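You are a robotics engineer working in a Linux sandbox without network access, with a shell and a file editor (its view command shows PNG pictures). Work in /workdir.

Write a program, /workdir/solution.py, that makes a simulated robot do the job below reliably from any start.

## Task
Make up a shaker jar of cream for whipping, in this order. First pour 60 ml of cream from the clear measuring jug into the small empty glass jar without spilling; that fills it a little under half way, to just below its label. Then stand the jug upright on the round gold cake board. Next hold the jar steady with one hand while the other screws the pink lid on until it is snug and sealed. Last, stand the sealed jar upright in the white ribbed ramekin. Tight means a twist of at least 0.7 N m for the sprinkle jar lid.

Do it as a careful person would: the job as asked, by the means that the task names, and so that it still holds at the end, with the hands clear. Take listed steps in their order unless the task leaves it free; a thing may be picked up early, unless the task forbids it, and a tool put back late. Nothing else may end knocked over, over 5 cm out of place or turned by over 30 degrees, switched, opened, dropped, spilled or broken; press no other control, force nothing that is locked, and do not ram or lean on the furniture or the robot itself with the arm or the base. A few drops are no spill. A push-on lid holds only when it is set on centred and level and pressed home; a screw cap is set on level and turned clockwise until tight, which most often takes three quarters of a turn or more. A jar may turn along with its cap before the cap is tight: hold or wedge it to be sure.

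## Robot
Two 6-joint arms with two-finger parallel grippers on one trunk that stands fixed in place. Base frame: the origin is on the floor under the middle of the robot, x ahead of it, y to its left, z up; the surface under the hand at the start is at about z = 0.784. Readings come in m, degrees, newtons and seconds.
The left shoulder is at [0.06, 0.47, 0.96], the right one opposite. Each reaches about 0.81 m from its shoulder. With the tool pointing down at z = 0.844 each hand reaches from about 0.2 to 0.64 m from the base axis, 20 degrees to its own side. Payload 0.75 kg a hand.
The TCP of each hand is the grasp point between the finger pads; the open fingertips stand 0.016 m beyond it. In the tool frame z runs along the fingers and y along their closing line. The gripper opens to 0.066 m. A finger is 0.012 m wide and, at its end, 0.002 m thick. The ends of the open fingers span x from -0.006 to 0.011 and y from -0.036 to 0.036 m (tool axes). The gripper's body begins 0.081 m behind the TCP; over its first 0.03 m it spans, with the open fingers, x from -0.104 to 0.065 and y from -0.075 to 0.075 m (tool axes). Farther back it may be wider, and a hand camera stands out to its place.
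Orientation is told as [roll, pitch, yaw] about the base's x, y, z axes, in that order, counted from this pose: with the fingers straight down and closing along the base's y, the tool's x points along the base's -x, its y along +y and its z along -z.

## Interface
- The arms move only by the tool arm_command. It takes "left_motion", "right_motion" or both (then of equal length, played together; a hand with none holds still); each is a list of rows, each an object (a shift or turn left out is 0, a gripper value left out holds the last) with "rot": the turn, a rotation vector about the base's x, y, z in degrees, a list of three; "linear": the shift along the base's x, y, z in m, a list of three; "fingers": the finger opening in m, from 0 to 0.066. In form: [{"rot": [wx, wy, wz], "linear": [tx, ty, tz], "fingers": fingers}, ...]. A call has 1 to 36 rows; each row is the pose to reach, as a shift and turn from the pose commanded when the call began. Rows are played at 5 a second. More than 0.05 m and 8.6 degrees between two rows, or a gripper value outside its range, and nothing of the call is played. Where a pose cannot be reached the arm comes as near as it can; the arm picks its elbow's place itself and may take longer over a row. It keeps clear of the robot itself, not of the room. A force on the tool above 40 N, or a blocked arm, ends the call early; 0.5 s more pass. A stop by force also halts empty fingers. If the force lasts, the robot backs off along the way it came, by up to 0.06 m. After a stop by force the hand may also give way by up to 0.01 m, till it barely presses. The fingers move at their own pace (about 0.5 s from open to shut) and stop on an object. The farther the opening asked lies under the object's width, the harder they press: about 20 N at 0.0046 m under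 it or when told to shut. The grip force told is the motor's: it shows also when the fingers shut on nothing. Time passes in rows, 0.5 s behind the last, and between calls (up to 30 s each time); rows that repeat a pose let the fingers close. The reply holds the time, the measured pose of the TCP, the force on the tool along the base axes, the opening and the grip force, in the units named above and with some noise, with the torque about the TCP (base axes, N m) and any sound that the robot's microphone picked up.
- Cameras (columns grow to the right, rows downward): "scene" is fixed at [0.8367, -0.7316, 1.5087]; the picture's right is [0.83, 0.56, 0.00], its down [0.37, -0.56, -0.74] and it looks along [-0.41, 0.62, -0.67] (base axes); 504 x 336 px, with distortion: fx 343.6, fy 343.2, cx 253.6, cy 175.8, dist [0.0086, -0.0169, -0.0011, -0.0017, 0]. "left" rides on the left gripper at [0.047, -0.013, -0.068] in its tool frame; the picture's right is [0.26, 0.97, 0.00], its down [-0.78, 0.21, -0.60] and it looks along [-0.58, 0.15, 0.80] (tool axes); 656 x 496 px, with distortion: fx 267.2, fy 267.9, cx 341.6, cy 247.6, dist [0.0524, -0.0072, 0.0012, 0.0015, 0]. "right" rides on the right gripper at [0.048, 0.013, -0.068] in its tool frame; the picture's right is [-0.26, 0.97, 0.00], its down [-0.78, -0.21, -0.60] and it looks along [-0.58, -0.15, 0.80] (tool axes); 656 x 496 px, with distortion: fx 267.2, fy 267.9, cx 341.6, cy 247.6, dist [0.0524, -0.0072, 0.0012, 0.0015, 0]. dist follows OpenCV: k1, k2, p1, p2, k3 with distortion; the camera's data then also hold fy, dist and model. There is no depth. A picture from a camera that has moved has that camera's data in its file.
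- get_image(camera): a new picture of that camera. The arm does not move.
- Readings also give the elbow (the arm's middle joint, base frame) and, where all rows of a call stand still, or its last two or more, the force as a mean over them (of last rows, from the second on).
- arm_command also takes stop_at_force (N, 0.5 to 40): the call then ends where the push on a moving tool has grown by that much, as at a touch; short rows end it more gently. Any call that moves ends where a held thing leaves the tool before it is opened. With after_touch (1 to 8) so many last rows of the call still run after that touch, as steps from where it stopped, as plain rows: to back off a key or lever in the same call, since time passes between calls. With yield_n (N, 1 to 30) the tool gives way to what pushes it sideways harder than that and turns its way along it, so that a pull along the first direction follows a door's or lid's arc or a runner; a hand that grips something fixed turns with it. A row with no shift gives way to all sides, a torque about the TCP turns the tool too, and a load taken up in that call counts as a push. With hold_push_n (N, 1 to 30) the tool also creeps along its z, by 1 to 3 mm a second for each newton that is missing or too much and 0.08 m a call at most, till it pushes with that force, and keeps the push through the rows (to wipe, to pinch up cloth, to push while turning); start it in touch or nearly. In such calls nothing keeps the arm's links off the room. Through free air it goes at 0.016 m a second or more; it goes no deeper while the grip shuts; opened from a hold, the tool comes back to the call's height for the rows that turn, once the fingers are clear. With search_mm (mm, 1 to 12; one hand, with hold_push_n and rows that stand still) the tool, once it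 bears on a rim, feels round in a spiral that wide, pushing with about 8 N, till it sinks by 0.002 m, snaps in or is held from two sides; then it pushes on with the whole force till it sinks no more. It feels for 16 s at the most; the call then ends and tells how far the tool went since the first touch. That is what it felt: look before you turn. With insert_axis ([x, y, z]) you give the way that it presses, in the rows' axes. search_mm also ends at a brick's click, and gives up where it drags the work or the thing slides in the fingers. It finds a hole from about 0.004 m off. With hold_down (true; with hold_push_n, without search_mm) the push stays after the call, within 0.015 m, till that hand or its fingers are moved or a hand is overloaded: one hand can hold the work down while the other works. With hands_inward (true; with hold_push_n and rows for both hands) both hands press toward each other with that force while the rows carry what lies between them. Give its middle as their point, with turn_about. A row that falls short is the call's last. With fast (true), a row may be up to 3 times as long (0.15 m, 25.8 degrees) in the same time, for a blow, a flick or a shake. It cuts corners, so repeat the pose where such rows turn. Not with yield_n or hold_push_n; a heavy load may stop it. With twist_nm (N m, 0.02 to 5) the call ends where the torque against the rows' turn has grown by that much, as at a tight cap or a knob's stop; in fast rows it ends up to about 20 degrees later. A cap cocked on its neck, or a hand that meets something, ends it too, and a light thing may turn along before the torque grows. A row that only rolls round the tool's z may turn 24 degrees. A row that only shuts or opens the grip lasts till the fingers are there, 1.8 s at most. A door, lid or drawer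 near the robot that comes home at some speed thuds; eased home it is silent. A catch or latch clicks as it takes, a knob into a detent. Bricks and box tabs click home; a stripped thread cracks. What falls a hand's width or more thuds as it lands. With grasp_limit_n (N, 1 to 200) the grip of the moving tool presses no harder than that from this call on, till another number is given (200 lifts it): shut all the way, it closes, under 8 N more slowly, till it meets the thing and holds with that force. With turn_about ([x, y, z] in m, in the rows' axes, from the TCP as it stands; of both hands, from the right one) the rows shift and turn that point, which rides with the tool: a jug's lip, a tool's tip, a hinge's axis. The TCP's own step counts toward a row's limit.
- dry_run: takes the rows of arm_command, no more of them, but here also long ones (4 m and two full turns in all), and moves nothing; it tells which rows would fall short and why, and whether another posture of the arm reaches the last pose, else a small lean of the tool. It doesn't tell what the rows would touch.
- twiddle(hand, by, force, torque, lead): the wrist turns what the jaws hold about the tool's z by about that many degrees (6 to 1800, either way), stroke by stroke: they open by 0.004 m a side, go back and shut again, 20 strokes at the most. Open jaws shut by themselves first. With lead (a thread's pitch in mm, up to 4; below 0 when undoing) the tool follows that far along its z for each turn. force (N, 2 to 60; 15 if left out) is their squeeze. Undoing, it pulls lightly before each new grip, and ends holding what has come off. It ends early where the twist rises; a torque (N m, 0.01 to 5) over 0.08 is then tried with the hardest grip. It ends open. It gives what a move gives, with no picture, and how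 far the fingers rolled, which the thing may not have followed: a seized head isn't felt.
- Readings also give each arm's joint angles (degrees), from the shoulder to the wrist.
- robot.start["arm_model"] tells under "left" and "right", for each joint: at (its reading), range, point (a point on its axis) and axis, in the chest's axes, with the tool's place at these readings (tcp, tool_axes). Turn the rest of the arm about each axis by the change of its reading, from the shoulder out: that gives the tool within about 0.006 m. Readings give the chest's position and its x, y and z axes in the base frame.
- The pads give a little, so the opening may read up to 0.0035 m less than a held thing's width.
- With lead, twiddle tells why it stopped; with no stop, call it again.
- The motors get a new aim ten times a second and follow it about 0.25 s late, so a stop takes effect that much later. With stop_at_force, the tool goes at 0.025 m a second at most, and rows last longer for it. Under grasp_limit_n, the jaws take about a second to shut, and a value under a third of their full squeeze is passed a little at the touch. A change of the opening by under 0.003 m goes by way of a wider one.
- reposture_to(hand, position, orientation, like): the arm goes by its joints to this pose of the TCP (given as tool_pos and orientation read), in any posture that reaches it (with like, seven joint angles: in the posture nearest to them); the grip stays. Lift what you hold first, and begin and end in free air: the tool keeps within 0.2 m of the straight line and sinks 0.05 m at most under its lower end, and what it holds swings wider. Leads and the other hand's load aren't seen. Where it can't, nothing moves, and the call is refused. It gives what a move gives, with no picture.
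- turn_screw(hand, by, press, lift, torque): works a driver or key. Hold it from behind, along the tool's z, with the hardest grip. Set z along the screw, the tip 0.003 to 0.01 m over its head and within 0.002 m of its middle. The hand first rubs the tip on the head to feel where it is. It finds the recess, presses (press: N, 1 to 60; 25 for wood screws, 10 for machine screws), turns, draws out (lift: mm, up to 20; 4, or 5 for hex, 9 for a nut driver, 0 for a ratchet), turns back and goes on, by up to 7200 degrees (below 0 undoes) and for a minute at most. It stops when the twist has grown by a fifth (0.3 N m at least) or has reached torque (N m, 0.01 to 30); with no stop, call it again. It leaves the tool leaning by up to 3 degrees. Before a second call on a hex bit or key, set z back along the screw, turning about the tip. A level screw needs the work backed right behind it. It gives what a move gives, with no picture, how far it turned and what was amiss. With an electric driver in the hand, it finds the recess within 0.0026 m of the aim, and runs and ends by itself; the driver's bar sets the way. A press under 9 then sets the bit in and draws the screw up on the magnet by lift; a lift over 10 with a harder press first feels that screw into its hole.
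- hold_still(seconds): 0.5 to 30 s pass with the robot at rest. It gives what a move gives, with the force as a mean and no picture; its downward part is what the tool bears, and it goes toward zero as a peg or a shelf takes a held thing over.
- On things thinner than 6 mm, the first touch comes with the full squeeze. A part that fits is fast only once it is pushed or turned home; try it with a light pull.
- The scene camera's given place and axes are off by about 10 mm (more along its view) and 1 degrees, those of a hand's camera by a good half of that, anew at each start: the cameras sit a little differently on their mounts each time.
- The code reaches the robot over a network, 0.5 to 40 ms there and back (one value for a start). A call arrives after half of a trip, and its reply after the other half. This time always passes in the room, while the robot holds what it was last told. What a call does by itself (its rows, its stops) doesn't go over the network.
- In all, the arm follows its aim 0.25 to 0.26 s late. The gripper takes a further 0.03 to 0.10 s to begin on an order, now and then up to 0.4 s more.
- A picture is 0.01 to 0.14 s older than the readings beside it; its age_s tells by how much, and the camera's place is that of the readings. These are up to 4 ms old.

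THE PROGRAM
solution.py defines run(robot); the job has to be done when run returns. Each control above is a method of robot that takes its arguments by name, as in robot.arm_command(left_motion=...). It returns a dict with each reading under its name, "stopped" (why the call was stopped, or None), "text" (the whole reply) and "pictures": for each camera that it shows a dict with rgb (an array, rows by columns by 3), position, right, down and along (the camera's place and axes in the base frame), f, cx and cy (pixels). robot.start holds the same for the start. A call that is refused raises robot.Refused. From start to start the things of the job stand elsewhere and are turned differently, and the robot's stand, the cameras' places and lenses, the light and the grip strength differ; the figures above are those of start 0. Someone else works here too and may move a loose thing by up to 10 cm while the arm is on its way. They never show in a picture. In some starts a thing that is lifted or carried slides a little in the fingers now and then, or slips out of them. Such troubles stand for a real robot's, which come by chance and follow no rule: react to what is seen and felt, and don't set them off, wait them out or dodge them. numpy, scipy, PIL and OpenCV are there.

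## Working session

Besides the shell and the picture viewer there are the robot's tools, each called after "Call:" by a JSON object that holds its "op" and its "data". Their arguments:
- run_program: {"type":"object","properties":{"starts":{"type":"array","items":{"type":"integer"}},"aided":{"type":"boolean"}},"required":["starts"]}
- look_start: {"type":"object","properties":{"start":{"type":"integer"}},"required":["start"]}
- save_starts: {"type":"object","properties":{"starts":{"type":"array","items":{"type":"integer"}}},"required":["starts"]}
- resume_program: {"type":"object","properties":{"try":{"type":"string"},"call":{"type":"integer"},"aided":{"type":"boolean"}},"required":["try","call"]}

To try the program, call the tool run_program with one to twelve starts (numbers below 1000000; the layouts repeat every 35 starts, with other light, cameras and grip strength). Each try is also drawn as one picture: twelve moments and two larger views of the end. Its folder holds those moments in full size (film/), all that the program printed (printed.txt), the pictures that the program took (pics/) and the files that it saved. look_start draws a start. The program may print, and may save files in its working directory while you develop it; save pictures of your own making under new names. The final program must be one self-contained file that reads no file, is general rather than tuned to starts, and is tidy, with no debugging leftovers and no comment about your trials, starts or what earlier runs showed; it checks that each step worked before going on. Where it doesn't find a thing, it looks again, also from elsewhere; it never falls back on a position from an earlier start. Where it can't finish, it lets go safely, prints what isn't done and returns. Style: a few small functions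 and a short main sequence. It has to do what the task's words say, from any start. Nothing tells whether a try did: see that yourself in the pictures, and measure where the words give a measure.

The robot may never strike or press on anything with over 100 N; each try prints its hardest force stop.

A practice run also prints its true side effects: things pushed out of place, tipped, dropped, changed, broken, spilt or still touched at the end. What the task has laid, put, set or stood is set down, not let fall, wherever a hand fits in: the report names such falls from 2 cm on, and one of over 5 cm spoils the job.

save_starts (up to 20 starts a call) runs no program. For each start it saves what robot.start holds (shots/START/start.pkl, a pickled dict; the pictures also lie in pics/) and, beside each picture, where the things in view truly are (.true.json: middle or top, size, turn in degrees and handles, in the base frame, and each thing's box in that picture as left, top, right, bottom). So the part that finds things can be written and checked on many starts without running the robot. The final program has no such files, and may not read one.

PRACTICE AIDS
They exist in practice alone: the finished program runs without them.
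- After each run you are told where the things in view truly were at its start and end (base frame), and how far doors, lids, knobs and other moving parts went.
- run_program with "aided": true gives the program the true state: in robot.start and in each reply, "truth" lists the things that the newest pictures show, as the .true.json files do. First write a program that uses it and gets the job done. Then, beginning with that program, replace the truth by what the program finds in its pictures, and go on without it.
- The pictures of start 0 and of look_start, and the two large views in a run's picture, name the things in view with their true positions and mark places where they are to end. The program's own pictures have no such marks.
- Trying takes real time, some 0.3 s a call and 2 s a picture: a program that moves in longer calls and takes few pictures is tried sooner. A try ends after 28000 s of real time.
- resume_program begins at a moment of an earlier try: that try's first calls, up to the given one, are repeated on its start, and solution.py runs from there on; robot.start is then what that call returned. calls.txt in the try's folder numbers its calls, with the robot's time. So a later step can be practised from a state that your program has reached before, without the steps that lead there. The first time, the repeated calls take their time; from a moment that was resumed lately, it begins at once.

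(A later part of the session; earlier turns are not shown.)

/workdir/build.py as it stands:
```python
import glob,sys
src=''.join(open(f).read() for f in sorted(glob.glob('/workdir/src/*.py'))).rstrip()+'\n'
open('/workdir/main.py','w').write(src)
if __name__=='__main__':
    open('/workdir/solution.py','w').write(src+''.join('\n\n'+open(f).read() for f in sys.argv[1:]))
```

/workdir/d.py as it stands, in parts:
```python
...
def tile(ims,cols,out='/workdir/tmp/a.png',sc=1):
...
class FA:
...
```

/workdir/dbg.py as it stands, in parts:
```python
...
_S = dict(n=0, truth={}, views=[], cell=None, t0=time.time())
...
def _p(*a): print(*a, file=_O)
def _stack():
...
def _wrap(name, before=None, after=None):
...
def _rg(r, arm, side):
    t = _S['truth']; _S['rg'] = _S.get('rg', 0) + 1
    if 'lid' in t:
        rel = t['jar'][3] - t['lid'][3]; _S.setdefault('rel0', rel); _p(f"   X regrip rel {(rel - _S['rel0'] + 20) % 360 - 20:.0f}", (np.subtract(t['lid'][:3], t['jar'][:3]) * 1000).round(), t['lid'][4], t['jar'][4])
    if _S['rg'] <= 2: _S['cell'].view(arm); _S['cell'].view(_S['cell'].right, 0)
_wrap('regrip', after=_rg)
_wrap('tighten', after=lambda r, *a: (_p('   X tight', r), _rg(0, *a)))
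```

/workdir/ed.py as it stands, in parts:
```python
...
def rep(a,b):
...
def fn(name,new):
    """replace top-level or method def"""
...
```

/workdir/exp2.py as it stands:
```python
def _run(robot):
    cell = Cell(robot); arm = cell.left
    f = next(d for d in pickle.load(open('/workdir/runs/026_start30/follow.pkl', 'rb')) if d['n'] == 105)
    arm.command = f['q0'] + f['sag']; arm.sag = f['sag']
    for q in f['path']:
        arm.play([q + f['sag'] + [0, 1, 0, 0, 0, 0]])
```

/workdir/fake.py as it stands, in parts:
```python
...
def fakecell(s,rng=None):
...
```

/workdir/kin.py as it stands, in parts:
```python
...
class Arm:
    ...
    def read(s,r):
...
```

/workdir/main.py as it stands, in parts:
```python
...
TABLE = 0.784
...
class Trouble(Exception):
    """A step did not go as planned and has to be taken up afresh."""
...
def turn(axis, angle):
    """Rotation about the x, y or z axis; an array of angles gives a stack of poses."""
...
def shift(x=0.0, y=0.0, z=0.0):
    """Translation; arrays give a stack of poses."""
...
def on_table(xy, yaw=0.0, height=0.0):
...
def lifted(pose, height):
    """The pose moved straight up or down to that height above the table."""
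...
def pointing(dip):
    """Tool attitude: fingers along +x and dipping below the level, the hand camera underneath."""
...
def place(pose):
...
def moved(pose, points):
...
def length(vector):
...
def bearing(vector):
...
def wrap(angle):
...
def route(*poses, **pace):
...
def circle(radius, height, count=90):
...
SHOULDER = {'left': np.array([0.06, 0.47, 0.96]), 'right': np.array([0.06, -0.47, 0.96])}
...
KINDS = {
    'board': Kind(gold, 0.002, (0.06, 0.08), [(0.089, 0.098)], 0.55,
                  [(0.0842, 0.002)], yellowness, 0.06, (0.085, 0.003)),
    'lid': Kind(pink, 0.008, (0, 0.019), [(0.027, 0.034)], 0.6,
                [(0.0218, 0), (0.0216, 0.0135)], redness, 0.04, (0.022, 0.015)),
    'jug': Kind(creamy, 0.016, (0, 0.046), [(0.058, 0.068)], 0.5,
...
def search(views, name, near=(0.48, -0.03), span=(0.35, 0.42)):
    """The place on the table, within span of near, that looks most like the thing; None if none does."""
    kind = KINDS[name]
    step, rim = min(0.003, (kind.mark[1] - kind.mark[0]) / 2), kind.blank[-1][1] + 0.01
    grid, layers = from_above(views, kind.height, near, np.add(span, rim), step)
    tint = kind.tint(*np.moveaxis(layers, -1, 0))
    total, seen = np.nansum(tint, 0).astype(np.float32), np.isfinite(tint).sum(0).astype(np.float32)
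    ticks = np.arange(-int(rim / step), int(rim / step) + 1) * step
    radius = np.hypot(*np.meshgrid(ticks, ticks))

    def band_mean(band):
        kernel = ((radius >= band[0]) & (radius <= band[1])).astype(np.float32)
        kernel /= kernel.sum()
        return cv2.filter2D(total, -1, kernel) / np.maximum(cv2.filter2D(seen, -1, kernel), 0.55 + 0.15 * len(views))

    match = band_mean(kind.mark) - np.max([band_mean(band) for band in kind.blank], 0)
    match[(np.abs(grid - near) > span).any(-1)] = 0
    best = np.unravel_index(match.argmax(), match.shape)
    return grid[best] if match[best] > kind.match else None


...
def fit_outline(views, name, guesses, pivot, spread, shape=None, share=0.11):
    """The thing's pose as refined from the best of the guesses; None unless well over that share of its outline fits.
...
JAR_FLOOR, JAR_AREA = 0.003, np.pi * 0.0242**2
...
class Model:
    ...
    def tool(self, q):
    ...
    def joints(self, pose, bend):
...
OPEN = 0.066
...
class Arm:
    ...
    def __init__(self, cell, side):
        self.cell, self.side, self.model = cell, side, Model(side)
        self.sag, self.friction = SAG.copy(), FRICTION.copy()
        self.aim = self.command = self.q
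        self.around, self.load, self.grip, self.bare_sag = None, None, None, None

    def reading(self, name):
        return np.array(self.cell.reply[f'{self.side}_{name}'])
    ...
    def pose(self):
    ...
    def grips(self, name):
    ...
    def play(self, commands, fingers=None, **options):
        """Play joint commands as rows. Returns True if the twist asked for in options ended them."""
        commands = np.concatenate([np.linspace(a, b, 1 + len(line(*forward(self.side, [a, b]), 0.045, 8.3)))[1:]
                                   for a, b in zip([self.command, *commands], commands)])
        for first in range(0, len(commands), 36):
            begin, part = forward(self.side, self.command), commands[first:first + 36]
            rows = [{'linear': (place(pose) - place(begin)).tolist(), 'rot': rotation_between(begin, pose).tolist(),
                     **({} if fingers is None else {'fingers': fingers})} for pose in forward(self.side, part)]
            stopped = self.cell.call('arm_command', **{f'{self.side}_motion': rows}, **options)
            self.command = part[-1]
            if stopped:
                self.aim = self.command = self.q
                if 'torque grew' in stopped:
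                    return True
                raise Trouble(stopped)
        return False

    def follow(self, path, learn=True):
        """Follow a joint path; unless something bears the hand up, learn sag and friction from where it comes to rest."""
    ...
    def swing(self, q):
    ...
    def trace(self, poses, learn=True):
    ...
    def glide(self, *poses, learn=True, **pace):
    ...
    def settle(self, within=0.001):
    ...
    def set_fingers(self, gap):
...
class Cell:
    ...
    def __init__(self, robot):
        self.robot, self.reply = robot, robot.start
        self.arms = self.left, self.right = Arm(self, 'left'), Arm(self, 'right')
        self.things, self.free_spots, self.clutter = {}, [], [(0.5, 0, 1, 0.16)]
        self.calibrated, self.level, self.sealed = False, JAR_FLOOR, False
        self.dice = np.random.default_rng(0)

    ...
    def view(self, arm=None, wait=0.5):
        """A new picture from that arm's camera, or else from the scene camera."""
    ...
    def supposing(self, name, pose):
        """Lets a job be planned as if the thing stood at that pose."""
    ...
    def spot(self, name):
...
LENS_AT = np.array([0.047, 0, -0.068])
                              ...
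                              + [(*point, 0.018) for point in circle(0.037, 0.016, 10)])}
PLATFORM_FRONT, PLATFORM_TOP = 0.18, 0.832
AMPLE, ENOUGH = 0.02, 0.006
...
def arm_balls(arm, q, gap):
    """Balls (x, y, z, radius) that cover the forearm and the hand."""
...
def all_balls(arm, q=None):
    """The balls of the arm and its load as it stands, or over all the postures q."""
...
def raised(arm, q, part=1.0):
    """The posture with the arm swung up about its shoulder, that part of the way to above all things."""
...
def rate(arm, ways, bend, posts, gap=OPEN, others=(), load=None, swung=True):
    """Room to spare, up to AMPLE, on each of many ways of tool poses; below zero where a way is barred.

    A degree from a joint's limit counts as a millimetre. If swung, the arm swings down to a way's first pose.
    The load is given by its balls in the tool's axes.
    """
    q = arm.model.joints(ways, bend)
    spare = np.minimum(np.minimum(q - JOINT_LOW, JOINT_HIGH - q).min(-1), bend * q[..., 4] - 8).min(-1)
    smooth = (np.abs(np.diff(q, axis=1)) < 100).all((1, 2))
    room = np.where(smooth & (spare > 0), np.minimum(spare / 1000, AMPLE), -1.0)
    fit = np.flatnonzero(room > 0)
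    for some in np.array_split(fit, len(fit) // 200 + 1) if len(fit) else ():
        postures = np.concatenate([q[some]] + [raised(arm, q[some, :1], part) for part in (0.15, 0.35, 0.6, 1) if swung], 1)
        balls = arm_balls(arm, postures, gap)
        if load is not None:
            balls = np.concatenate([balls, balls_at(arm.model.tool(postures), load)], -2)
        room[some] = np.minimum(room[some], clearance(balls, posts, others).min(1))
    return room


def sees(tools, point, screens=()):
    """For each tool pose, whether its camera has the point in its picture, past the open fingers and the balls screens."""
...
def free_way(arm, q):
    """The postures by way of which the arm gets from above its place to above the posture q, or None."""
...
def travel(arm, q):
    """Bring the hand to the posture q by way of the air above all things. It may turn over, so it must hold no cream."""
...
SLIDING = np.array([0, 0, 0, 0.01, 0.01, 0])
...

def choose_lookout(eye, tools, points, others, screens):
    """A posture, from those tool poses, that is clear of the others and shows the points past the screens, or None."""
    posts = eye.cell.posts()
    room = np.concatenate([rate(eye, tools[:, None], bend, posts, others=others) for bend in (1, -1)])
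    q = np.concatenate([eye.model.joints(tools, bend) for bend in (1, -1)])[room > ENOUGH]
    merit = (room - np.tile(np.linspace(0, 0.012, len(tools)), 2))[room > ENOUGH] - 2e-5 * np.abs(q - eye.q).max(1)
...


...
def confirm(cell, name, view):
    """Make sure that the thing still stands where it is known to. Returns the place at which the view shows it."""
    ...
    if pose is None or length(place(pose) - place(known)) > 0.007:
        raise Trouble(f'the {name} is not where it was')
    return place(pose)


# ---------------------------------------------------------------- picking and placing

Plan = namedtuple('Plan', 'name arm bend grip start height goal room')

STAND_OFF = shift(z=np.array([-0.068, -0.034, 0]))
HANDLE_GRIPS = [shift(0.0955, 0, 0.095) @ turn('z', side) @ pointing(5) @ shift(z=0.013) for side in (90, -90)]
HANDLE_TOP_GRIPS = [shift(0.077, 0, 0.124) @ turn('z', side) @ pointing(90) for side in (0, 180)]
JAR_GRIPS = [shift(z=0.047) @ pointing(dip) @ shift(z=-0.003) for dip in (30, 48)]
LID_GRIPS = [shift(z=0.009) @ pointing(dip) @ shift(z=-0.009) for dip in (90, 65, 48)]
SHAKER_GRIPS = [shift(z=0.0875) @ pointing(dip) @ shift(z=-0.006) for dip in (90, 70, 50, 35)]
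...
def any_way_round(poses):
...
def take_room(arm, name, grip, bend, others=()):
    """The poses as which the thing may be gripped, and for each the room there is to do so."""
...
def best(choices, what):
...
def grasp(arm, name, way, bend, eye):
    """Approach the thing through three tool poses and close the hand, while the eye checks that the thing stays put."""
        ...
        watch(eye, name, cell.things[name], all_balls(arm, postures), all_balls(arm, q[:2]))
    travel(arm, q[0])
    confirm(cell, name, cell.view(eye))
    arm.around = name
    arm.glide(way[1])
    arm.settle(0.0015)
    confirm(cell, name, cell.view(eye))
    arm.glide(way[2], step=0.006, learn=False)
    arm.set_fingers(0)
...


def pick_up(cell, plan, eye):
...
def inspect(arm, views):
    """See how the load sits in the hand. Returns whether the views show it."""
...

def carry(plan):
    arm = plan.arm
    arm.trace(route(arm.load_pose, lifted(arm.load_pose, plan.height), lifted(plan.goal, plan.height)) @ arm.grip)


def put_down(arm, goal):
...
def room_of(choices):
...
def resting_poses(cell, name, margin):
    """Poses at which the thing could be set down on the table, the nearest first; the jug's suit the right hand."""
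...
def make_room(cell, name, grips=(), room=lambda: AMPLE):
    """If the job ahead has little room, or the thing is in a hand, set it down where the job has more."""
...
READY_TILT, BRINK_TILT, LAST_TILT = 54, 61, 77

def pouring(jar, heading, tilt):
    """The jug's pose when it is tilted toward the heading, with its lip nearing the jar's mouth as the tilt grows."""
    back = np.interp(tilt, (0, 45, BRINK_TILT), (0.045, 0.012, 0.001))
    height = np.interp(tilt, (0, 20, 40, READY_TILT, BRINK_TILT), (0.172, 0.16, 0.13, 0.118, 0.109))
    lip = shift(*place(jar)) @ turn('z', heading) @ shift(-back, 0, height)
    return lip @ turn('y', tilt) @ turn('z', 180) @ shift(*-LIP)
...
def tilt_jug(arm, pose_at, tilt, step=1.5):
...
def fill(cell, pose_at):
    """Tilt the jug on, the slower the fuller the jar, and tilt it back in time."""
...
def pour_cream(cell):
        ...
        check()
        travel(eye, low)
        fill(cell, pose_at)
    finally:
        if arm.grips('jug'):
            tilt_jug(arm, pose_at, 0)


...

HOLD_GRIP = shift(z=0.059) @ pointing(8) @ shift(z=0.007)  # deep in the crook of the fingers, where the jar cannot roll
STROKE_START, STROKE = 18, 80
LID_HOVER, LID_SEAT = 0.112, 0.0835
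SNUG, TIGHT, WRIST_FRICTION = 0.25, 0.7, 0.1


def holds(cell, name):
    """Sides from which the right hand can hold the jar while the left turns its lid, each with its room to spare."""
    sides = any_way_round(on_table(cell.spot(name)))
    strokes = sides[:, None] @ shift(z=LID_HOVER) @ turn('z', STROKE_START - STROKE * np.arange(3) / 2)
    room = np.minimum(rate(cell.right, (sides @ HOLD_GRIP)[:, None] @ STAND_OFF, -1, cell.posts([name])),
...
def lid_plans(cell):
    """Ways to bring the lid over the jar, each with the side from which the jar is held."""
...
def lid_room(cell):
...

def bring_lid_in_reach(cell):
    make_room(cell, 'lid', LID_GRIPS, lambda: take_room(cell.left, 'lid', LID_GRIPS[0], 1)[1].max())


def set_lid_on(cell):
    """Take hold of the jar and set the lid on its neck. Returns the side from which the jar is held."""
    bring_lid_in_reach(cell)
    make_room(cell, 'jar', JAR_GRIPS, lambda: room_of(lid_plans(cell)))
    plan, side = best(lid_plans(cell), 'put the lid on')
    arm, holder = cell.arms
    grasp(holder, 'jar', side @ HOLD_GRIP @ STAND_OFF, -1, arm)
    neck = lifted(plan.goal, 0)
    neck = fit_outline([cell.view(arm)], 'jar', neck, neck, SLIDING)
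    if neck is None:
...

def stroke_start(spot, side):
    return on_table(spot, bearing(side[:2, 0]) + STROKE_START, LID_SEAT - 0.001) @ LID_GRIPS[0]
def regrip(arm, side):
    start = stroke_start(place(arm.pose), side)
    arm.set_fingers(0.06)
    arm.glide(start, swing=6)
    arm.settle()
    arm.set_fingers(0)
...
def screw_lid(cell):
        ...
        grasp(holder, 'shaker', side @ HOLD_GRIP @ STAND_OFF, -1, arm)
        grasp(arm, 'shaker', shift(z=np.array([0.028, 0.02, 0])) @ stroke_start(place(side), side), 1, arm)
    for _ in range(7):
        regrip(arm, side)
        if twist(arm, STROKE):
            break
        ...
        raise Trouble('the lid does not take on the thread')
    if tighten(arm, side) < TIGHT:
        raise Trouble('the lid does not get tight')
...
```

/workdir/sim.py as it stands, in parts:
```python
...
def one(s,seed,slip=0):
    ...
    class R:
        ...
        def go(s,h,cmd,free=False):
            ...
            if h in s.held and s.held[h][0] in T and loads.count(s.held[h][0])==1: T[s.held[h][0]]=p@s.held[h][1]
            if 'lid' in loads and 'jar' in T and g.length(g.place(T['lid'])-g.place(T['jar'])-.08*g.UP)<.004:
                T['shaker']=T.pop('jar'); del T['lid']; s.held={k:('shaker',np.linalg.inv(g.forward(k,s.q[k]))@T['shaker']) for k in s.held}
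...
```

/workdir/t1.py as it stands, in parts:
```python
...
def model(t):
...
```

View /workdir/tmp/a.png

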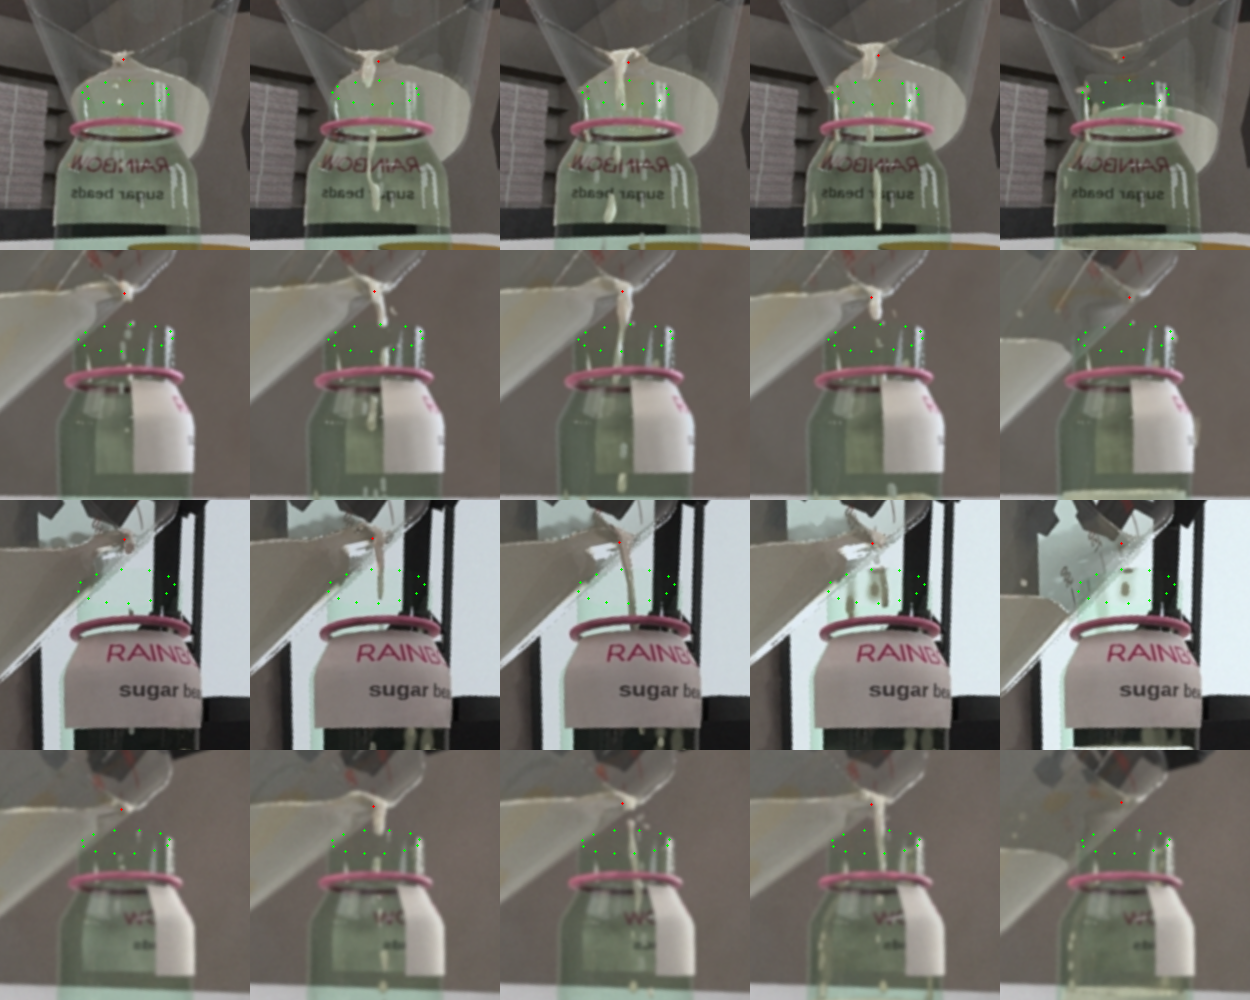

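```bash
cd /workdir && cat > t19.py <<'E'
from d import *
for k in sorted(glob.glob('runs/0[12]*_start*/follow.pkl')):
    F=pickle.load(open(k,'rb')); L=open(k.replace('follow.pkl','o.txt')).read().split('\n'); bad={int(l.split()[0]) for l in L if "robot's body" in l and l[0].isdigit()}
    def cl(f):
        a=FA(f['side']); b=arm_balls(a,f['q']+f['sag'],OPEN); x,z=b[:,0]-PLATFORM_FRONT,b[:,2]-PLATFORM_TOP
        g=np.where(np.minimum(x,z)>0,np.hypot(x,z),np.maximum(x,z))-b[:,3]; i=g.argmin(); return round(g[i]*1e3),int(i),(b[i]*1e3).round().tolist()
    if F: print(k[5:16],min(cl(f) for f in F if f['n'] not in bad),'BAD',[cl(f) for f in F if f['n'] in bad][:3])
    if bad and '026' in k:
        f=[f for f in F if f['n'] in bad][0]; print(f['path'][-1],[cl(dict(f,q=q))[0] for q in f['path'][-4:]]); print((arm_balls(FA('left'),f['q'],OPEN)*1e3).round()[[0,2,3,4,5,6,10,23,24,25,26,27]])
E
python t19.py | awk '/BAD \[\(/ || !/BAD/ || $2+0<0 || substr($2,2)+0<25'; sed -n 71,200p sim.py; cat sims.sh
```

```text
017_start6/ (18, 1, [212.0, 164.0, 833.0, 14.0]) BAD []
022_start6/ (0, 0, [194.0, 62.0, 833.0, 14.0]) BAD []
026_start11 (24, 10, [202.0, -83.0, 872.0, 22.0]) BAD []
            return s.rep()
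    class V:
        def __init__(s,p,arm=None): s.q=arm.q if arm else None; s.pose=arm.pose@g.shift(*g.LENS_AT) if arm else np.eye(4); s.colour=np.zeros((9,9,3),np.float32)
        def project(s,p): return p[...,:2]
    def search(views,name,near=(.48,-.03),span=.42): return g.place(T[name])[:2] if name in T and (np.abs(g.place(T[name])[:2]-near)<span).all() and T[name][2,3]<g.TABLE+.02 else None
    def fit_outline(views,name,pose,*a,**k):
        G['fit_outline'].last=0,np.zeros(3); pose=np.reshape(pose,(-1,4,4))[0]
        if name in T and g.length(d:=g.place(T[name])-g.place(pose))<.012: return g.shift(*d)@pose
    G.update(View=V,search=search,fit_outline=fit_outline,calibrate=lambda *a:{'a':0},handle_match=lambda v,p:p[:,:2,0]@T['jug'][:2,0],cream_level=lambda *a:S['level'],
        table_map=lambda *a:(np.array([(x,y) for x in np.arange(.27,.8,.03) for y in np.arange(-.4,.4,.03)]),clutter))
    exec(compile(open('/workdir/dbg.py').read().replace("pickle.dump(","(lambda *a:0)("),'solution.py','exec'),G)
    out=io.StringIO(); t0=time.time()
    with contextlib.redirect_stdout(out): G['run'](R())
    o=out.getvalue().replace('Looking again: ','').replace('\n',' '); ok='The sealed' in o
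    moves=[l.split()[1] for l in open('o.txt') if 'PLAN' in l][::2]
    return ok and not any(n[1].isupper() for n in S['notes']),f"{s} {S['clock']} {time.time()-t0:.0f}s {','.join(moves)} {' '.join(S['notes'])} {o.split('The sealed')[0][:330]}"+('' if ok else str({n:g.place(p)[:2].round(2).tolist() for n,p in T.items()}))
if __name__=='__main__':
    from multiprocessing import Pool
    seed=int(sys.argv[1]); ss=eval(sys.argv[2]); res=Pool(2).starmap(one,[(s,seed,int(os.environ.get('SLIP',0))) for s in ss],1)
    for ok,l in res:
        if not ok or len(sys.argv)>3: print('ok ' if ok else 'BAD',l)
    print(sum(r[0] for r in res),'of',len(res))
# usage: sims.sh seeds...
for s in "$@"; do SLIP=$((s%4==3)) python sim.py $s "range(35)" v > tmp/s$s.txt; grep "^BAD" tmp/s$s.txt | head -3 | sed -E 's/^(.{150}).*\{/\1 {/' | cut -c1-290; echo "seed $s: $(tail -1 tmp/s$s.txt)"; doneTraceback (most recent call last):
  File "/workdir/t19.py", line 9, in <module>
    f=[f for f in F if f['n'] in bad][0]; print(f['path'][-1],[cl(dict(f,q=q))[0] for q in f['path'][-4:]]); print((arm_balls(FA('left'),f['q'],OPEN)*1e3).round()[[0,2,3,4,5,6,10,23,24,25,26,27]])
      ~~~~~~~~~~~~~~~~~~~~~~~~~~~~~~~^^^
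IndexError: list index out of range
```

```bash
cd /workdir && cat > t19.py <<'E'
from d import *
F=pickle.load(open('runs/026_start18/follow.pkl','rb')); f=[f for f in F if f['n']==297][0]; q=f['q0']; print(q)
b=arm_balls(FA('left'),q,OPEN); print((b*1e3).round()[[0,1,2,3,4,5,6,10,23,24,25,26,27]].tolist())
for k in ('017_start6','022_start6'):
    F=pickle.load(open(f'runs/{k}/follow.pkl','rb')); f=min(F,key=lambda f:arm_balls(FA(f['side']),f['q'],OPEN)[:2,0].min()+(arm_balls(FA(f['side']),f['q'],OPEN)[0,2]>.86)); print(k,f['side'],f['tag'],f['q'])
E
python t19.py; grep -l "robot's body" runs/*/o.txt runs/*/printed.txt; grep -h "robot's body" runs/026_start18/o.txt | cut -c40-330 | head -3
```

```text
[-77.27   26.785 123.808 -47.622 -40.338  28.589]
[[203.0, 92.0, 841.0, 14.0], [190.0, 80.0, 840.0, 14.0], [211.0, 56.0, 979.0, 30.0], [183.0, 94.0, 910.0, 36.0], [156.0, 121.0, 924.0, 36.0], [134.0, 143.0, 940.0, 40.0], [161.0, 34.0, 886.0, 22.0], [246.0, 113.0, 894.0, 22.0], [128.0, 169.0, 988.0, 36.0], [122.0, 198.0, 1040.0, 36.0], [115.0, 226.0, 1092.0, 36.0], [109.0, 255.0, 1144.0, 36.0], [102.0, 284.0, 1197.0, 36.0]]
017_start6 left pour_cream>travel>swing [-70.161  24.953 141.841 -30.488 -57.931  11.313]
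022_start6 right set_lid_on>grasp>travel>swing [ 86.176  51.534  82.56   82.674 -67.983 -47.521]
runs/026_start18/o.txt
s 15 p [282.5  30.9  61.2] q6 29 gap 66.1 0N tz -0.07  jug(434,-61,143 y-29 t53)  left hand out of reach, approached as far as the arm can: row 12 (row 12: the arm would meet the robot's body; short by 0.015 m and 2.0 degrees)
s 14 p [284.6  31.6  61.5] q6 28 gap 66.1 0N tz -0.04  jug(434,-62,144 y-30 t54)  left hand out of reach, approached as far as the arm can: row 11 (row 11: the arm would meet the robot's body; short by 0.011 m and 1.0 degrees)
s 14 p [283.7  31.2  61.6] q6 28 gap 66.1 0N tz -0.06    left hand out of reach, approached as far as the arm can: row 11 (row 11: the arm would meet the robot's body; short by 0.009 m and 1.0 degrees)
```

View /workdir/start0/pics/000_scene.png

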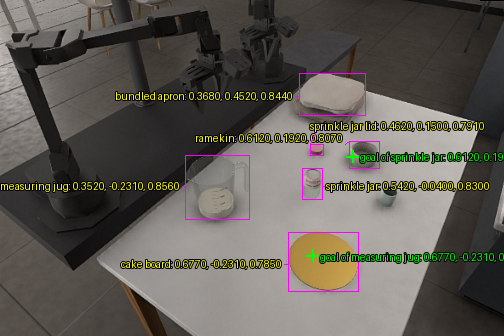

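```bash
cd /workdir && cat > e1.py <<'E'
from ed import *
rep("PLATFORM_FRONT, PLATFORM_TOP = 0.18, 0.832","PLATFORM_FRONT, PLATFORM_TOP = 0.188, 0.84")
rep("""        self.around, self.load, self.grip, self.bare_sag = None, None, None, None
""","""        self.around, self.load, self.grip, self.bare_sag = None, None, None, None
        self.barred = []
""")
rep("""                    return True
                raise Trouble(stopped)
""","""                    return True
                if 'reach' in stopped or not self.load:
                    self.barred.append(part[-1])
                raise Trouble(stopped)
""")
rep("""    smooth = (np.abs(np.diff(q, axis=1)) < 100).all((1, 2))
    room = np.where(smooth & (spare > 0),""","""    passable = (np.abs(np.diff(q, axis=1)) < 100).all((1, 2))
    for posture in arm.barred:
        passable &= np.abs(q - posture).max(2).min(1) > 10
    room = np.where(passable & (spare > 0),""")
rep("""        raise Trouble(f'the {name} is not where it was')
    return place(pose)
""","""        raise Trouble(f'the {name} is not where it was')
    return place(pose)


def come_down(arm, q, name, eye):
    \"\"\"Lower the hand to the posture q beside the thing, leg by leg, while the eye sees that the thing stays put.\"\"\"
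    cell, legs = arm.cell, [raised(arm, q, part) for part in np.linspace(0.6, 0, 6)]
    for leg in legs:
        travel(arm, leg) if leg is legs[0] else arm.swing(leg)
        screens = () if eye is arm else all_balls(arm)
        if leg is legs[-1] or in_sight(cell, eye.pose[None], sight_points(name, cell.things[name]), screens)[0] > 0.7:
            confirm(cell, name, cell.view(eye, wait=0))
""")
fn('choose_lookout','''
def sight_points(name, pose):
    return moved(pose, circle(0.7 * KINDS[name].radius, KINDS[name].height, 4))


def in_sight(cell, tools, points, screens):
    """For each tool pose, the share of the points that its camera sees past the screens and the other things."""
    posts = cell.posts()
    aside = posts[cdist(posts[:, :2], points[:, :2]).min(1) > posts[:, 2] + 0.03]
    things = [(x, y, TABLE + top - radius * part, radius) for x, y, radius, top in aside for part in (0.7, 1.7)]
    return np.mean([sees(tools, point, np.array([*screens, *things])) for point in points], 0)


def choose_lookout(eye, tools, points, others, screens):
    """A posture, from those tool poses, that is clear of the others and shows the points past the screens, or None."""
    room = np.concatenate([rate(eye, tools[:, None], bend, eye.cell.posts(), others=others) for bend in (1, -1)])
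    q = np.concatenate([eye.model.joints(tools, bend) for bend in (1, -1)])[room > ENOUGH]
    merit = (room - np.tile(np.linspace(0, 0.012, len(tools)), 2))[room > ENOUGH] - 2e-5 * np.abs(q - eye.q).max(1)
    shown = in_sight(eye.cell, eye.model.tool(q), points, screens)
    ranked = [q[i] for i in np.argsort(-merit - 0.05 * shown) if shown[i] > 0.7]
    return next((posture for posture in ranked[:30] if free_way(eye, posture)), None)
''')
rep("""    kind = KINDS[name]
    points = moved(pose, circle(0.7 * kind.radius, kind.height, 4))
""","""    points = sight_points(name, pose)
""")
rep("""    travel(arm, q[0])
    confirm(cell, name, cell.view(eye))
""","""    come_down(arm, q[0], name, eye)
""")
rep("""    arm.settle(0.0015)
    confirm(cell, name, cell.view(eye))
""","""    arm.settle(0.0015)
    confirm(cell, name, cell.view(eye, wait=0))
""")
fn('carry','''
def carry(plan):
    arm, end = plan.arm, lifted(plan.goal, max(place(plan.goal)[2] - TABLE, min(plan.height, 0.04)))
    arm.trace(route(arm.load_pose, lifted(arm.load_pose, plan.height), lifted(plan.goal, plan.height), end) @ arm.grip)
''')
rep("""    back = np.interp(tilt, (0, 45, BRINK_TILT), (0.045, 0.012, 0.001))
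    height = np.interp(tilt, (0, 20, 40, READY_TILT, BRINK_TILT), (0.172, 0.16, 0.13, 0.118, 0.109))
""","""    back = np.interp(tilt, (0, 45, BRINK_TILT), (0.045, 0.012, 0.001))
    height = np.interp(tilt, (0, 30, READY_TILT, BRINK_TILT), (0.172 + extra, 0.165 + 0.7 * extra, 0.155, 0.109))
""")
rep("def pouring(jar, heading, tilt):","def pouring(jar, heading, tilt, extra=0.0):")
rep("""        travel(eye, low)
        fill(cell, pose_at)
    finally:
        if arm.grips('jug'):
            tilt_jug(arm, pose_at, 0)
""","""        come_down(eye, low, 'jar', eye)
        fill(cell, pose_at)
    except Trouble:
        pose_at = partial(pose_at, extra=0.08)  # the jar may be anywhere below
        raise
    finally:
        if arm.grips('jug'):
            tilt_jug(arm, pose_at, 0)
""")
rep("""HOLD_GRIP = shift(z=0.059) @ pointing(8) @ shift(z=0.007)  # deep in the crook of the fingers, where the jar cannot roll
STROKE_START, STROKE = 18, 80
LID_HOVER, LID_SEAT = 0.112, 0.0835
SNUG, TIGHT, WRIST_FRICTION = 0.25, 0.7, 0.1
""","""HOLD_GRIP = shift(z=0.058) @ pointing(8) @ shift(z=-0.003)
STROKE_START, STROKE, LEAST_TURN = 18, 80, 200
LID_HOVER, LID_SEAT = 0.112, 0.0835
SNUG, TIGHT = 0.25, 0.7
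""")
fn('set_lid_on','''
def lower(arm, depth):
    """Lower the hand by the shoulder alone, so that the other joints' friction cannot push it aside."""
    angle = np.degrees(depth / length((place(arm.pose) - SHOULDER[arm.side])[:2]))
    arm.follow(arm.q + np.outer(np.linspace(0, angle, 6)[1:], (0, 1, 0, 0, 0, 0)), learn=False)


def centred(cell, name, side):
    """The side, moved to where the left hand's camera shows the jar."""
    side = fit_outline([cell.view(cell.left)], name, side, side, SLIDING)
    if side is None:
        raise Trouble('the jar is not where it was')
    return side


def set_lid_on(cell):
    """Take hold of the jar and set the lid on its neck. Returns the side from which the jar is held."""
    bring_lid_in_reach(cell)
    make_room(cell, 'jar', JAR_GRIPS, lambda: room_of(lid_plans(cell)))
    plan, side = best(lid_plans(cell), 'put the lid on')
    arm, holder = cell.arms
    grasp(holder, 'jar', side @ HOLD_GRIP @ STAND_OFF, -1, arm)
    side = centred(cell, 'jar', side)
    pick_up(cell, plan, arm)
    carry(plan)
    inspect(arm, [cell.view(arm)])
    arm.glide(lifted(side, 0.101) @ turn('z', STROKE_START) @ arm.grip, step=0.004)
    arm.settle(0.0007)
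    lower(arm, 0.102 - LID_SEAT)
    del cell.things['jar'], cell.things['lid']
    cell.things['shaker'], arm.load, cell.turned = side, None, 0
    return side
''')
fn('twist','''
def twist(cell):
    """Turn the lid clockwise by a stroke, bearing lightly on it. Returns True if it got snug."""
    arm, first = cell.left, cell.left.q[5]
    stopped = arm.play([arm.command + (0, 1.3, 0, 0, 0, STROKE)], twist_nm=SNUG)
    cell.turned += arm.q[5] - first
    return stopped and cell.turned > LEAST_TURN
''')
fn('tighten','''
def renew_hold(cell, side):
    """Take the jar afresh with the right hand, for under a hard twist it creeps along the fingers."""
    cell.left.set_fingers(0.06)
    cell.right.set_fingers(OPEN)
    side = centred(cell, 'shaker', on_table(place(cell.left.pose), bearing(side[:2, 0])))
    cell.right.glide(side @ HOLD_GRIP, step=0.003)
    cell.right.set_fingers(0)
    return side


def tighten(cell, side):
    """Turn the snug lid on in small steps till it takes well over the twist asked for. Returns the most that it took."""
    arm, most = cell.left, 0
    for step in range(35):
        if step % 7 == 0:
            side = renew_hold(cell, side)
            regrip(arm, side)
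        arm.play([arm.command + (0, 0, 0, 0, 0, 4)])
        most = max(most, arm.reading('wrist_torque')[2])
        if most > 1.3 * TIGHT:
            break
    return most
''')
fn('stroke_start','''
def stroke_start(side):
    return lifted(side, LID_SEAT - 0.001) @ turn('z', STROKE_START) @ LID_GRIPS[0]
''')
rep("""    start = stroke_start(place(arm.pose), side)
    arm.set_fingers(0.06)
    arm.glide(start, swing=6)
""","""    arm.set_fingers(0.06)
    arm.glide(stroke_start(side), swing=6)
""")
rep("stroke_start(place(side), side), 1, arm)","stroke_start(side), 1, arm)")
rep("""    for _ in range(7):
        regrip(arm, side)
        if twist(arm, STROKE):""","""    for _ in range(10):
        regrip(arm, side)
        if twist(cell):""")
rep("    if tighten(arm, side) < TIGHT:","    if tighten(cell, side) < TIGHT:")
rep("self.calibrated, self.level, self.sealed = False, JAR_FLOOR, False","self.calibrated, self.level, self.turned, self.sealed = False, JAR_FLOOR, 0, False")
rep("""    if _S['rg'] <= 2: _S['cell'].view(arm); _S['cell'].view(_S['cell'].right, 0)
""","")
rep("_rg(0, *a)))","_rg(0, 0, 0)))\n_wrap('in_sight', after=lambda r, *a: len(r) == 1 and r[0] < .7 and _p('   BLIND', _stack()))")
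E
python e1.py; python build.py dbg.py && bash sims.sh 0 1; cat tmp/sim*/o.txt | grep BLIND | sort | uniq -c | sort -rn;  cat tmp/sim*/o.txt | grep -c "pour_cream>come_down>view"
```

```text
BAD 6 522 9s jug,jug,lid,jar,lid,shaker <DROPPED lid> the fingers missed the lid. 
BAD 7 485 19s jug,jug,jug  no way to put the lid on. no way to put the lid on. no way to put the lid on. no way to put the lid on. no way to put the l {'board': [0.55, -0.2], 'ramekin': [0.38, 0.0], 'jug': [0.55, -0.2], 'jar': [0.28, 0.02], 'lid': [0.28, 0.1]}
BAD 9 841 26s jug,lid,jar,jug,jug,lid,jar,lid,jar,lid,shaker <DROPPED lid> <DROPPED lid> the fingers missed the lid. the fingers missed the lid. 
seed 0: 22 of 35
BAD 6 553 12s jug,jug,lid,jar,lid,shaker <jug> <DROPPED lid> the jug is not where it was. the fingers missed the lid. 
BAD 7 493 21s jug,jug,jug <board> the board is not where it was. no way to put the lid on. no way to put the lid on. no way to put the lid on. no way  {'board': [0.59, -0.17], 'ramekin': [0.38, 0.0], 'jug': [0.59, -0.17], 'jar': [0.28, 0.02], 'lid': [0.28, 0.1]}
BAD 9 697 19s jug,lid,jar,jug,jug,lid,jar,lid,shaker <jar> <DROPPED lid> the fingers missed the lid. 
seed 1: 23 of 35
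     62    BLIND pour_cream>come_down
     11    BLIND screw_lid>set_lid_on>pick_up>grasp>come_down
148
```

```bash
cd /workdir && sed -i "s/-.08\*g.UP)<.004/-.082*g.UP)<.007/" sim.py && cat > e1.py <<'E'
from ed import *
rep("len(r) == 1 and r[0] < .7 and _p('   BLIND', _stack()))","len(r) == 1 and r[0] < .7 and _p('   BLIND', _stack(), *[f'low {((b := all_balls(x))[:, 2] - b[:, 3]).min() * 1e3 - 784:.0f} tcp {place(x.pose)[2] * 1e3 - 784:.0f} dip {np.degrees(np.arcsin(-x.pose[2, 2])):.0f}' for x in _S['cell'].arms[:1]], r, [int(sees(a[1], p)[0]) for p in a[2]], (place(np.linalg.inv(a[1][0]) @ shift(*a[2].mean(0))) - LENS_AT) * 1e3))")
E
python e1.py; python build.py dbg.py && bash sims.sh 0; for s in 1 2 3 4 5 6 7 8 9 10 11 12; do grep -h BLIND tmp/sim$s/o.txt | sed "s/^/$s/" | cut -c1-150; done; grep -E "PLAN|TROUBLE" tmp/sim7/o.txt | head -9 | cut -c1-150
```

```text
BAD 7 485 24s jug,jug,jug  no way to put the lid on. no way to put the lid on. no way to put the lid on. no way to put the lid on. no way to put the l {'board': [0.55, -0.2], 'ramekin': [0.38, 0.0], 'jug': [0.55, -0.2], 'jar': [0.28, 0.02], 'lid': [0.28, 0.1]}
BAD 12 548 30s jug,lid,jug,jug  no way to put the lid on. no way to put the lid on. no way to put the lid on. no way to put the lid on. no way to put  {'board': [0.57, -0.34], 'ramekin': [0.56, 0.02], 'jug': [0.57, -0.34], 'jar': [0.45, -0.16], 'lid': [0.36, -0.01]}
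seed 0: 33 of 35
1   BLIND pour_cream>come_down low 129 tcp 191 dip 2 [0.] [0, 0, 0, 0] [ 65.5  12.7 130.3]
1   BLIND pour_cream>come_down low 108 tcp 166 dip 5 [0.] [0, 0, 0, 0] [ 36.9   9.3 133.9]
1   BLIND pour_cream>come_down low 88 tcp 140 dip 9 [0.] [0, 0, 0, 0] [  8.2   6.4 135.9]
2   BLIND pour_cream>come_down low 140 tcp 185 dip 13 [0.] [0, 0, 0, 0] [ 39.8 -21.1 171.2]
2   BLIND pour_cream>come_down low 117 tcp 158 dip 17 [0.5] [1, 0, 0, 1] [  7.6 -15.4 168.6]
3   BLIND pour_cream>come_down low 139 tcp 186 dip 13 [0.] [0, 0, 0, 0] [ 40.  -21.1 170.9]
3   BLIND pour_cream>come_down low 117 tcp 158 dip 17 [0.5] [1, 0, 0, 1] [  7.8 -15.5 168.4]
4   BLIND pour_cream>come_down low 140 tcp 185 dip 14 [0.] [0, 0, 0, 0] [ 38.5 -12.9 173.3]
4   BLIND pour_cream>come_down low 118 tcp 157 dip 17 [0.5] [1, 0, 0, 1] [  6.4  -9.5 170. ]
4   BLIND screw_lid>set_lid_on>pick_up>grasp>come_down low 180 tcp 198 dip 77 [0.5] [1, 0, 0, 1] [  2.3  -1.9 251.3]
5   BLIND pour_cream>come_down low 130 tcp 190 dip 4 [0.] [0, 0, 0, 0] [ 64.1   0.9 133.6]
5   BLIND pour_cream>come_down low 110 tcp 165 dip 6 [0.] [0, 0, 0, 0] [ 35.7   0.6 136.2]
5   BLIND pour_cream>come_down low 89 tcp 140 dip 9 [0.2] [0, 0, 0, 1] [  7.2   0.4 137.4]
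6   BLIND pour_cream>come_down low 150 tcp 181 dip 23 [0.] [0, 0, 0, 0] [ 17.  -33.7 176.4]
7   BLIND pour_cream>come_down low 145 tcp 185 dip 17 [0.] [0, 0, 0, 0] [ 35.9 -38.8 151.1]
7   BLIND pour_cream>come_down low 122 tcp 158 dip 20 [0.2] [0, 0, 0, 1] [  8.  -28.5 146.3]
8   BLIND pour_cream>come_down low 140 tcp 185 dip 13 [0.] [0, 0, 0, 0] [ 39.8 -21.1 171.2]
8   BLIND pour_cream>come_down low 117 tcp 158 dip 17 [0.5] [1, 0, 0, 1] [  7.6 -15.4 168.6]
10   BLIND pour_cream>come_down low 134 tcp 190 dip 7 [0.] [0, 0, 0, 0] [ 59.1  -1.2 142.2]
10   BLIND pour_cream>come_down low 113 tcp 165 dip 9 [0.] [0, 0, 0, 0] [ 31.5  -0.9 142.4]
10   BLIND pour_cream>come_down low 91 tcp 140 dip 11 [0.5] [1, 0, 0, 1] [  4.   -0.6 141.5]
11   BLIND pour_cream>come_down low 154 tcp 182 dip 24 [0.2] [0, 0, 0, 1] [  8.  -48.5 179.1]
12   BLIND pour_cream>come_down low 137 tcp 189 dip 9 [0.] [0, 0, 0, 0] [ 54.6 -16.5 148.1]
12   BLIND pour_cream>come_down low 115 tcp 165 dip 11 [0.] [0, 0, 0, 0] [ 28.  -12.1 146.6]
   PLAN jug right +1 ['HANDLE_TOP0'] [ 276.4 -190.7]->[ 276.4 -190.7] turn 68 h18 r20
   PLAN jug right +1 ['HANDLE_TOP0'] [ 276.4 -190.7]->[ 276.4 -190.7] turn 68 h18 r20
   PLAN jug right -1 ['HANDLE0'] [ 276.4 -190.7]->[320.5 -90.5] turn -62 h27 r20
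   PLAN jug right -1 ['HANDLE0'] [ 276.4 -190.7]->[320.5 -90.5] turn -62 h27 r20
   PLAN jug right -1 [] [320.2 -90.5]->[ 554. -195.] turn -35 h27 r20
TROUBLE no way to put the lid on @ screw_lid>set_lid_on>best
TROUBLE no way to put the lid on @ screw_lid>set_lid_on>best
TROUBLE no way to put the lid on @ screw_lid>set_lid_on>best
TROUBLE no way to put the lid on @ screw_lid>set_lid_on>best
```

```bash
cd /workdir && cat fake.py | head -30; cat > t19.py <<'E'
from fake import *
for s,T in ((7,{'board': [0.55, -0.2], 'ramekin': [0.38, 0.0], 'jug': [0.55, -0.2], 'jar': [0.28, 0.02], 'lid': [0.28, 0.1]}),(12,{'board': [0.57, -0.34], 'ramekin': [0.56, 0.02], 'jug': [0.57, -0.34], 'jar': [0.45, -0.16], 'lid': [0.36, -0.01]})):
    c=fakecell(s); c.things['jug']=on_table(T['jug'],-45)
    if s==12: c.things['lid']=on_table(T['lid'])
    print({n:c.spot(n).round(3).tolist() for n in c.things},c.clutter)
    print('holds',[(round(bearing(a[:2,0])),round(r*1e3)) for a,r in holds(c,'jar')],'lid take',(take_room(c.left,'lid',LID_GRIPS[0],1)[1]*1e3).round())
    print('jar take',[[round(take_room(a,'jar',g,b)[1].max()*1e3) for g in JAR_GRIPS for b in (1,-1)] for a in c.arms])
    o=[]
    for p in list(resting_poses(c,'jar',.015))[:150]:
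        with c.supposing('jar',p):
            h=holds(c,'jar')
            if h: o.append((place(p)[:2].round(2).tolist(),round(h[0][1]*1e3),round(room_of(lid_plans(c))*1e3)))
    print(o[:14],len(o))
E
python t19.py
```

```text
from d import *
class Fake:
    class Refused(Exception): pass
    def __init__(s):
        s.q={h:PARKED.copy() for h in('left','right')}; s.gap={h:.066 for h in s.q}; s.start=s.rep()
    def rep(s):
        r={'stopped':None,'text':''}
        for h,q in s.q.items():
            p=forward(h,q); r[h+'_tool_pos']=place(p); r[h+'_orientation']=Rotation.from_matrix((p@pointing(90))[:3,:3]).as_euler('xyz',degrees=True)
            r[h+'_joint angles']=np.insert(q*JOINT_SIGNS[h],2,0); r[h+'_finger_gap']=s.gap[h]
        return r
def fakecell(s,rng=None):
    t=truth(s); c=Cell(Fake()); ap=[x for cam in('left','right','scene') for x in json.load(open(f'/workdir/shots/{s}/pics/000_{cam}.true.json'))['things'] if 'apron' in x['name'] ]
    rad={'board':.085,'ramekin':.045,'jug':.075,'jar':.026,'lid':.022,'cup':.022}
    if 'cup' not in t: t['cup']=(t['board']+t['ramekin'])/2+(.08,.03)
    if rng is not None:
        n=rng.choice(['jug','jar','lid','ramekin','board'])
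        for k in range(100):
            a=rng.uniform(0,6.3); p=t[n]+rng.uniform(.03,.1)*np.array([np.cos(a),np.sin(a)])
            if p[0]>.2+rad[n] and all(length(p-t[m])>rad[n]+rad[m]+.02 for m in rad if m!=n): t[n]=p; break
        t['yaw']=rng.uniform(-180,180)
    for n in ['board','ramekin','jug','jar','lid']: c.things[n]=on_table(t[n],t['yaw'] if n=='jug' else 0)
    c.clutter=np.array([(*t['cup'],.027,.06)]+[(*a['centre'][:2],.15,.1) for a in ap[:1]])
    c.free_spots=np.array([(x,y) for x in np.arange(.255,.8,.03) for y in np.arange(-.42,.4,.03)]); c.calibrated=True
    return c
def load_state(run,tag='pour_cream'):
    c=Cell(Fake()); d,arms,n=pickle.load(open(sorted(glob.glob(rundir(run)+f'/state_*{tag}*.pkl'),key=lambda f:int(f.split('state_')[1].split('_')[0]))[-1],'rb')); vars(c).update(d)
    for a,(v,e) in zip(c.arms,arms): vars(a).update(v); a.model.errors=e; c.robot.q[a.side]=a.aim
    c.reply=c.robot.rep(); return c
{'board': [0.554, -0.195], 'ramekin': [0.383, 0.005], 'jug': [0.55, -0.2], 'jar': [0.281, 0.018], 'lid': [0.285, 0.1]} [[0.565 0.    0.027 0.06 ]
 [0.368 0.402 0.15  0.1  ]]
holds [] lid take [   -8.    -7.    -4.     6.    -3.    -8.    -7.    -7. -1000.     2.    -6.    -8.    -8.    -7.    -4.     6.    11.     8.     8.     8.    13.     2.    -6.    -8.]
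jar take [[14, 15, 14, 14], [10, 14, 12, 12]]
[] 0
{'board': [0.574, -0.336], 'ramekin': [0.56, 0.025], 'jug': [0.57, -0.34], 'jar': [0.447, -0.155], 'lid': [0.36, -0.01]} [[ 0.647 -0.126  0.027  0.06 ]
 [ 0.368  0.352  0.15   0.1  ]]
holds [] lid take [   16.    16.    16.    16.    16.    16.    16.    12. -1000.     8.    16.    16.    16.    16.    16.    16.    16.    16.    16.    16.    16.    16.    16.    16.]
jar take [[8, 8, -1000, -1000], [20, 20, 20, 20]]
[([0.44, 0.06], 14, 0), ([0.44, 0.09], 11, 0), ([0.32, 0.06], 16, 0)] 3
```

```bash
cd /workdir && cat > t19.py <<'E'
from fake import *
c=fakecell(7); c.things={'jar':None}; c.clutter=np.array([(2,2,.1,.1)])
ys=np.arange(-.15,.22,.06); print('    ',ys)
for x in np.arange(.25,.5,.03):
    o=[]
    for y in ys:
        sides=on_table((x,y),np.arange(0,360,5)); P=c.posts(['jar'])
        strokes = sides[:, None] @ shift(z=LID_HOVER) @ turn('z', STROKE_START - STROKE * np.arange(3) / 2)
        l=rate(c.left, strokes @ LID_GRIPS[0], 1, P, swung=False)>ENOUGH
        f=lambda m:'-' if not m.any() else f'{wrap(np.flatnonzero(m)*5).min()}..{wrap(np.flatnonzero(m)*5).max()}'
        o.append('|'.join(f(l&(rate(c.right,(sides@HOLD_GRIP)[:,None]@STAND_OFF,b,P)>ENOUGH)) for b in (-1,1)).ljust(20))
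    print(round(x,2),*o)
E
python t19.py
```

```text
     [-0.15 -0.09 -0.03  0.03  0.09  0.15  0.21]
0.25 -|-                  -|-                  -|-                  -|-                  -|-                  -|-                  -|-                 
0.28 -|-                  -|-                  -|-                  85..85|-             85..90|85..90        85..95|85..95        85..95|85..95       
0.31 -|-                  -|-                  75..85|-             75..90|85..90        75..90|80..90        75..95|80..95        75..90|80..90       
0.34 -|-                  -|-                  65..90|85..90        65..90|80..90        65..95|80..95        65..100|80..100      65..80|75..80       
0.37 -|-                  -|-                  -|-                  55..95|75..95        55..100|75..100      55..95|75..95        -|-                 
0.4 -|-                  -|-                  -|-                  50..95|75..95        50..100|70..100      50..90|50..90        -|-                 
0.43 -|-                  -|-                  -|-                  -|-                  40..100|40..100      40..80|40..80        -|-                 
0.46 -|-                  -|-                  -|-                  -|-                  25..90|25..90        45..70|45..70        -|-                 
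0.49 -|-                  -|-                  -|-                  -|-                  -|-                  -|-                  -|-                 
```

```bash
cd /workdir && cat > e1.py <<'E'
from ed import *
rep("PLATFORM_FRONT, PLATFORM_TOP = 0.188, 0.84","PLATFORM_FRONT, PLATFORM_TOP = 0.185, 0.838")
rep("HOLD_GRIP = shift(z=0.058) @ pointing(8)","HOLD_GRIP = shift(z=0.058) @ pointing(11)")
rep("    sides = any_way_round(on_table(cell.spot(name)))\n","    sides = on_table(cell.spot(name), np.arange(15, 110, 7.5))\n")
fn('bring_lid_in_reach','''
def bring_lid_in_reach(cell):
    """See that the lid lies where the left hand can take it while the right one holds the jar at some place."""
    def suits(pose):
        with cell.supposing('jar', pose):
            return lid_room(cell) > 0.007

    def room():
        take = take_room(cell.left, 'lid', LID_GRIPS[0], 1)[1].max()
        return take if take > ENOUGH and any(map(suits, resting_poses(cell, 'jar', 0.015))) else 0

    make_room(cell, 'lid', LID_GRIPS, room)
''')
rep("""_wrap('in_sight',""","""if 0: _wrap('in_sight',""")
E
python e1.py; python build.py dbg.py && time bash sims.sh 0 1 2; cat tmp/s[012].txt | awk '{print $4}' | sort -n | tail -3; cat tmp/s0.txt | awk '{print $5}' | sort | uniq -c | sort -rn
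```

```text
seed 0: 35 of 35
seed 1: 35 of 35
seed 2: 35 of 35
11s
33s
137s
     10 jug,jar,jug,jug,lid,shaker
      7 jug,jug,jug,lid,shaker
      6 jug,jug,lid,shaker
      5 jug,lid,jar,jug,jug,lid,shaker
      3 jar,jug,jug,lid,shaker
      2 jug,lid,jug,jug,lid,shaker
      1 lid,jug,jug,lid,shaker
      1 jug,jug,jar,lid,shaker
      1 
real	7m39.981s
user	13m32.479s
sys	1m6.026s
```

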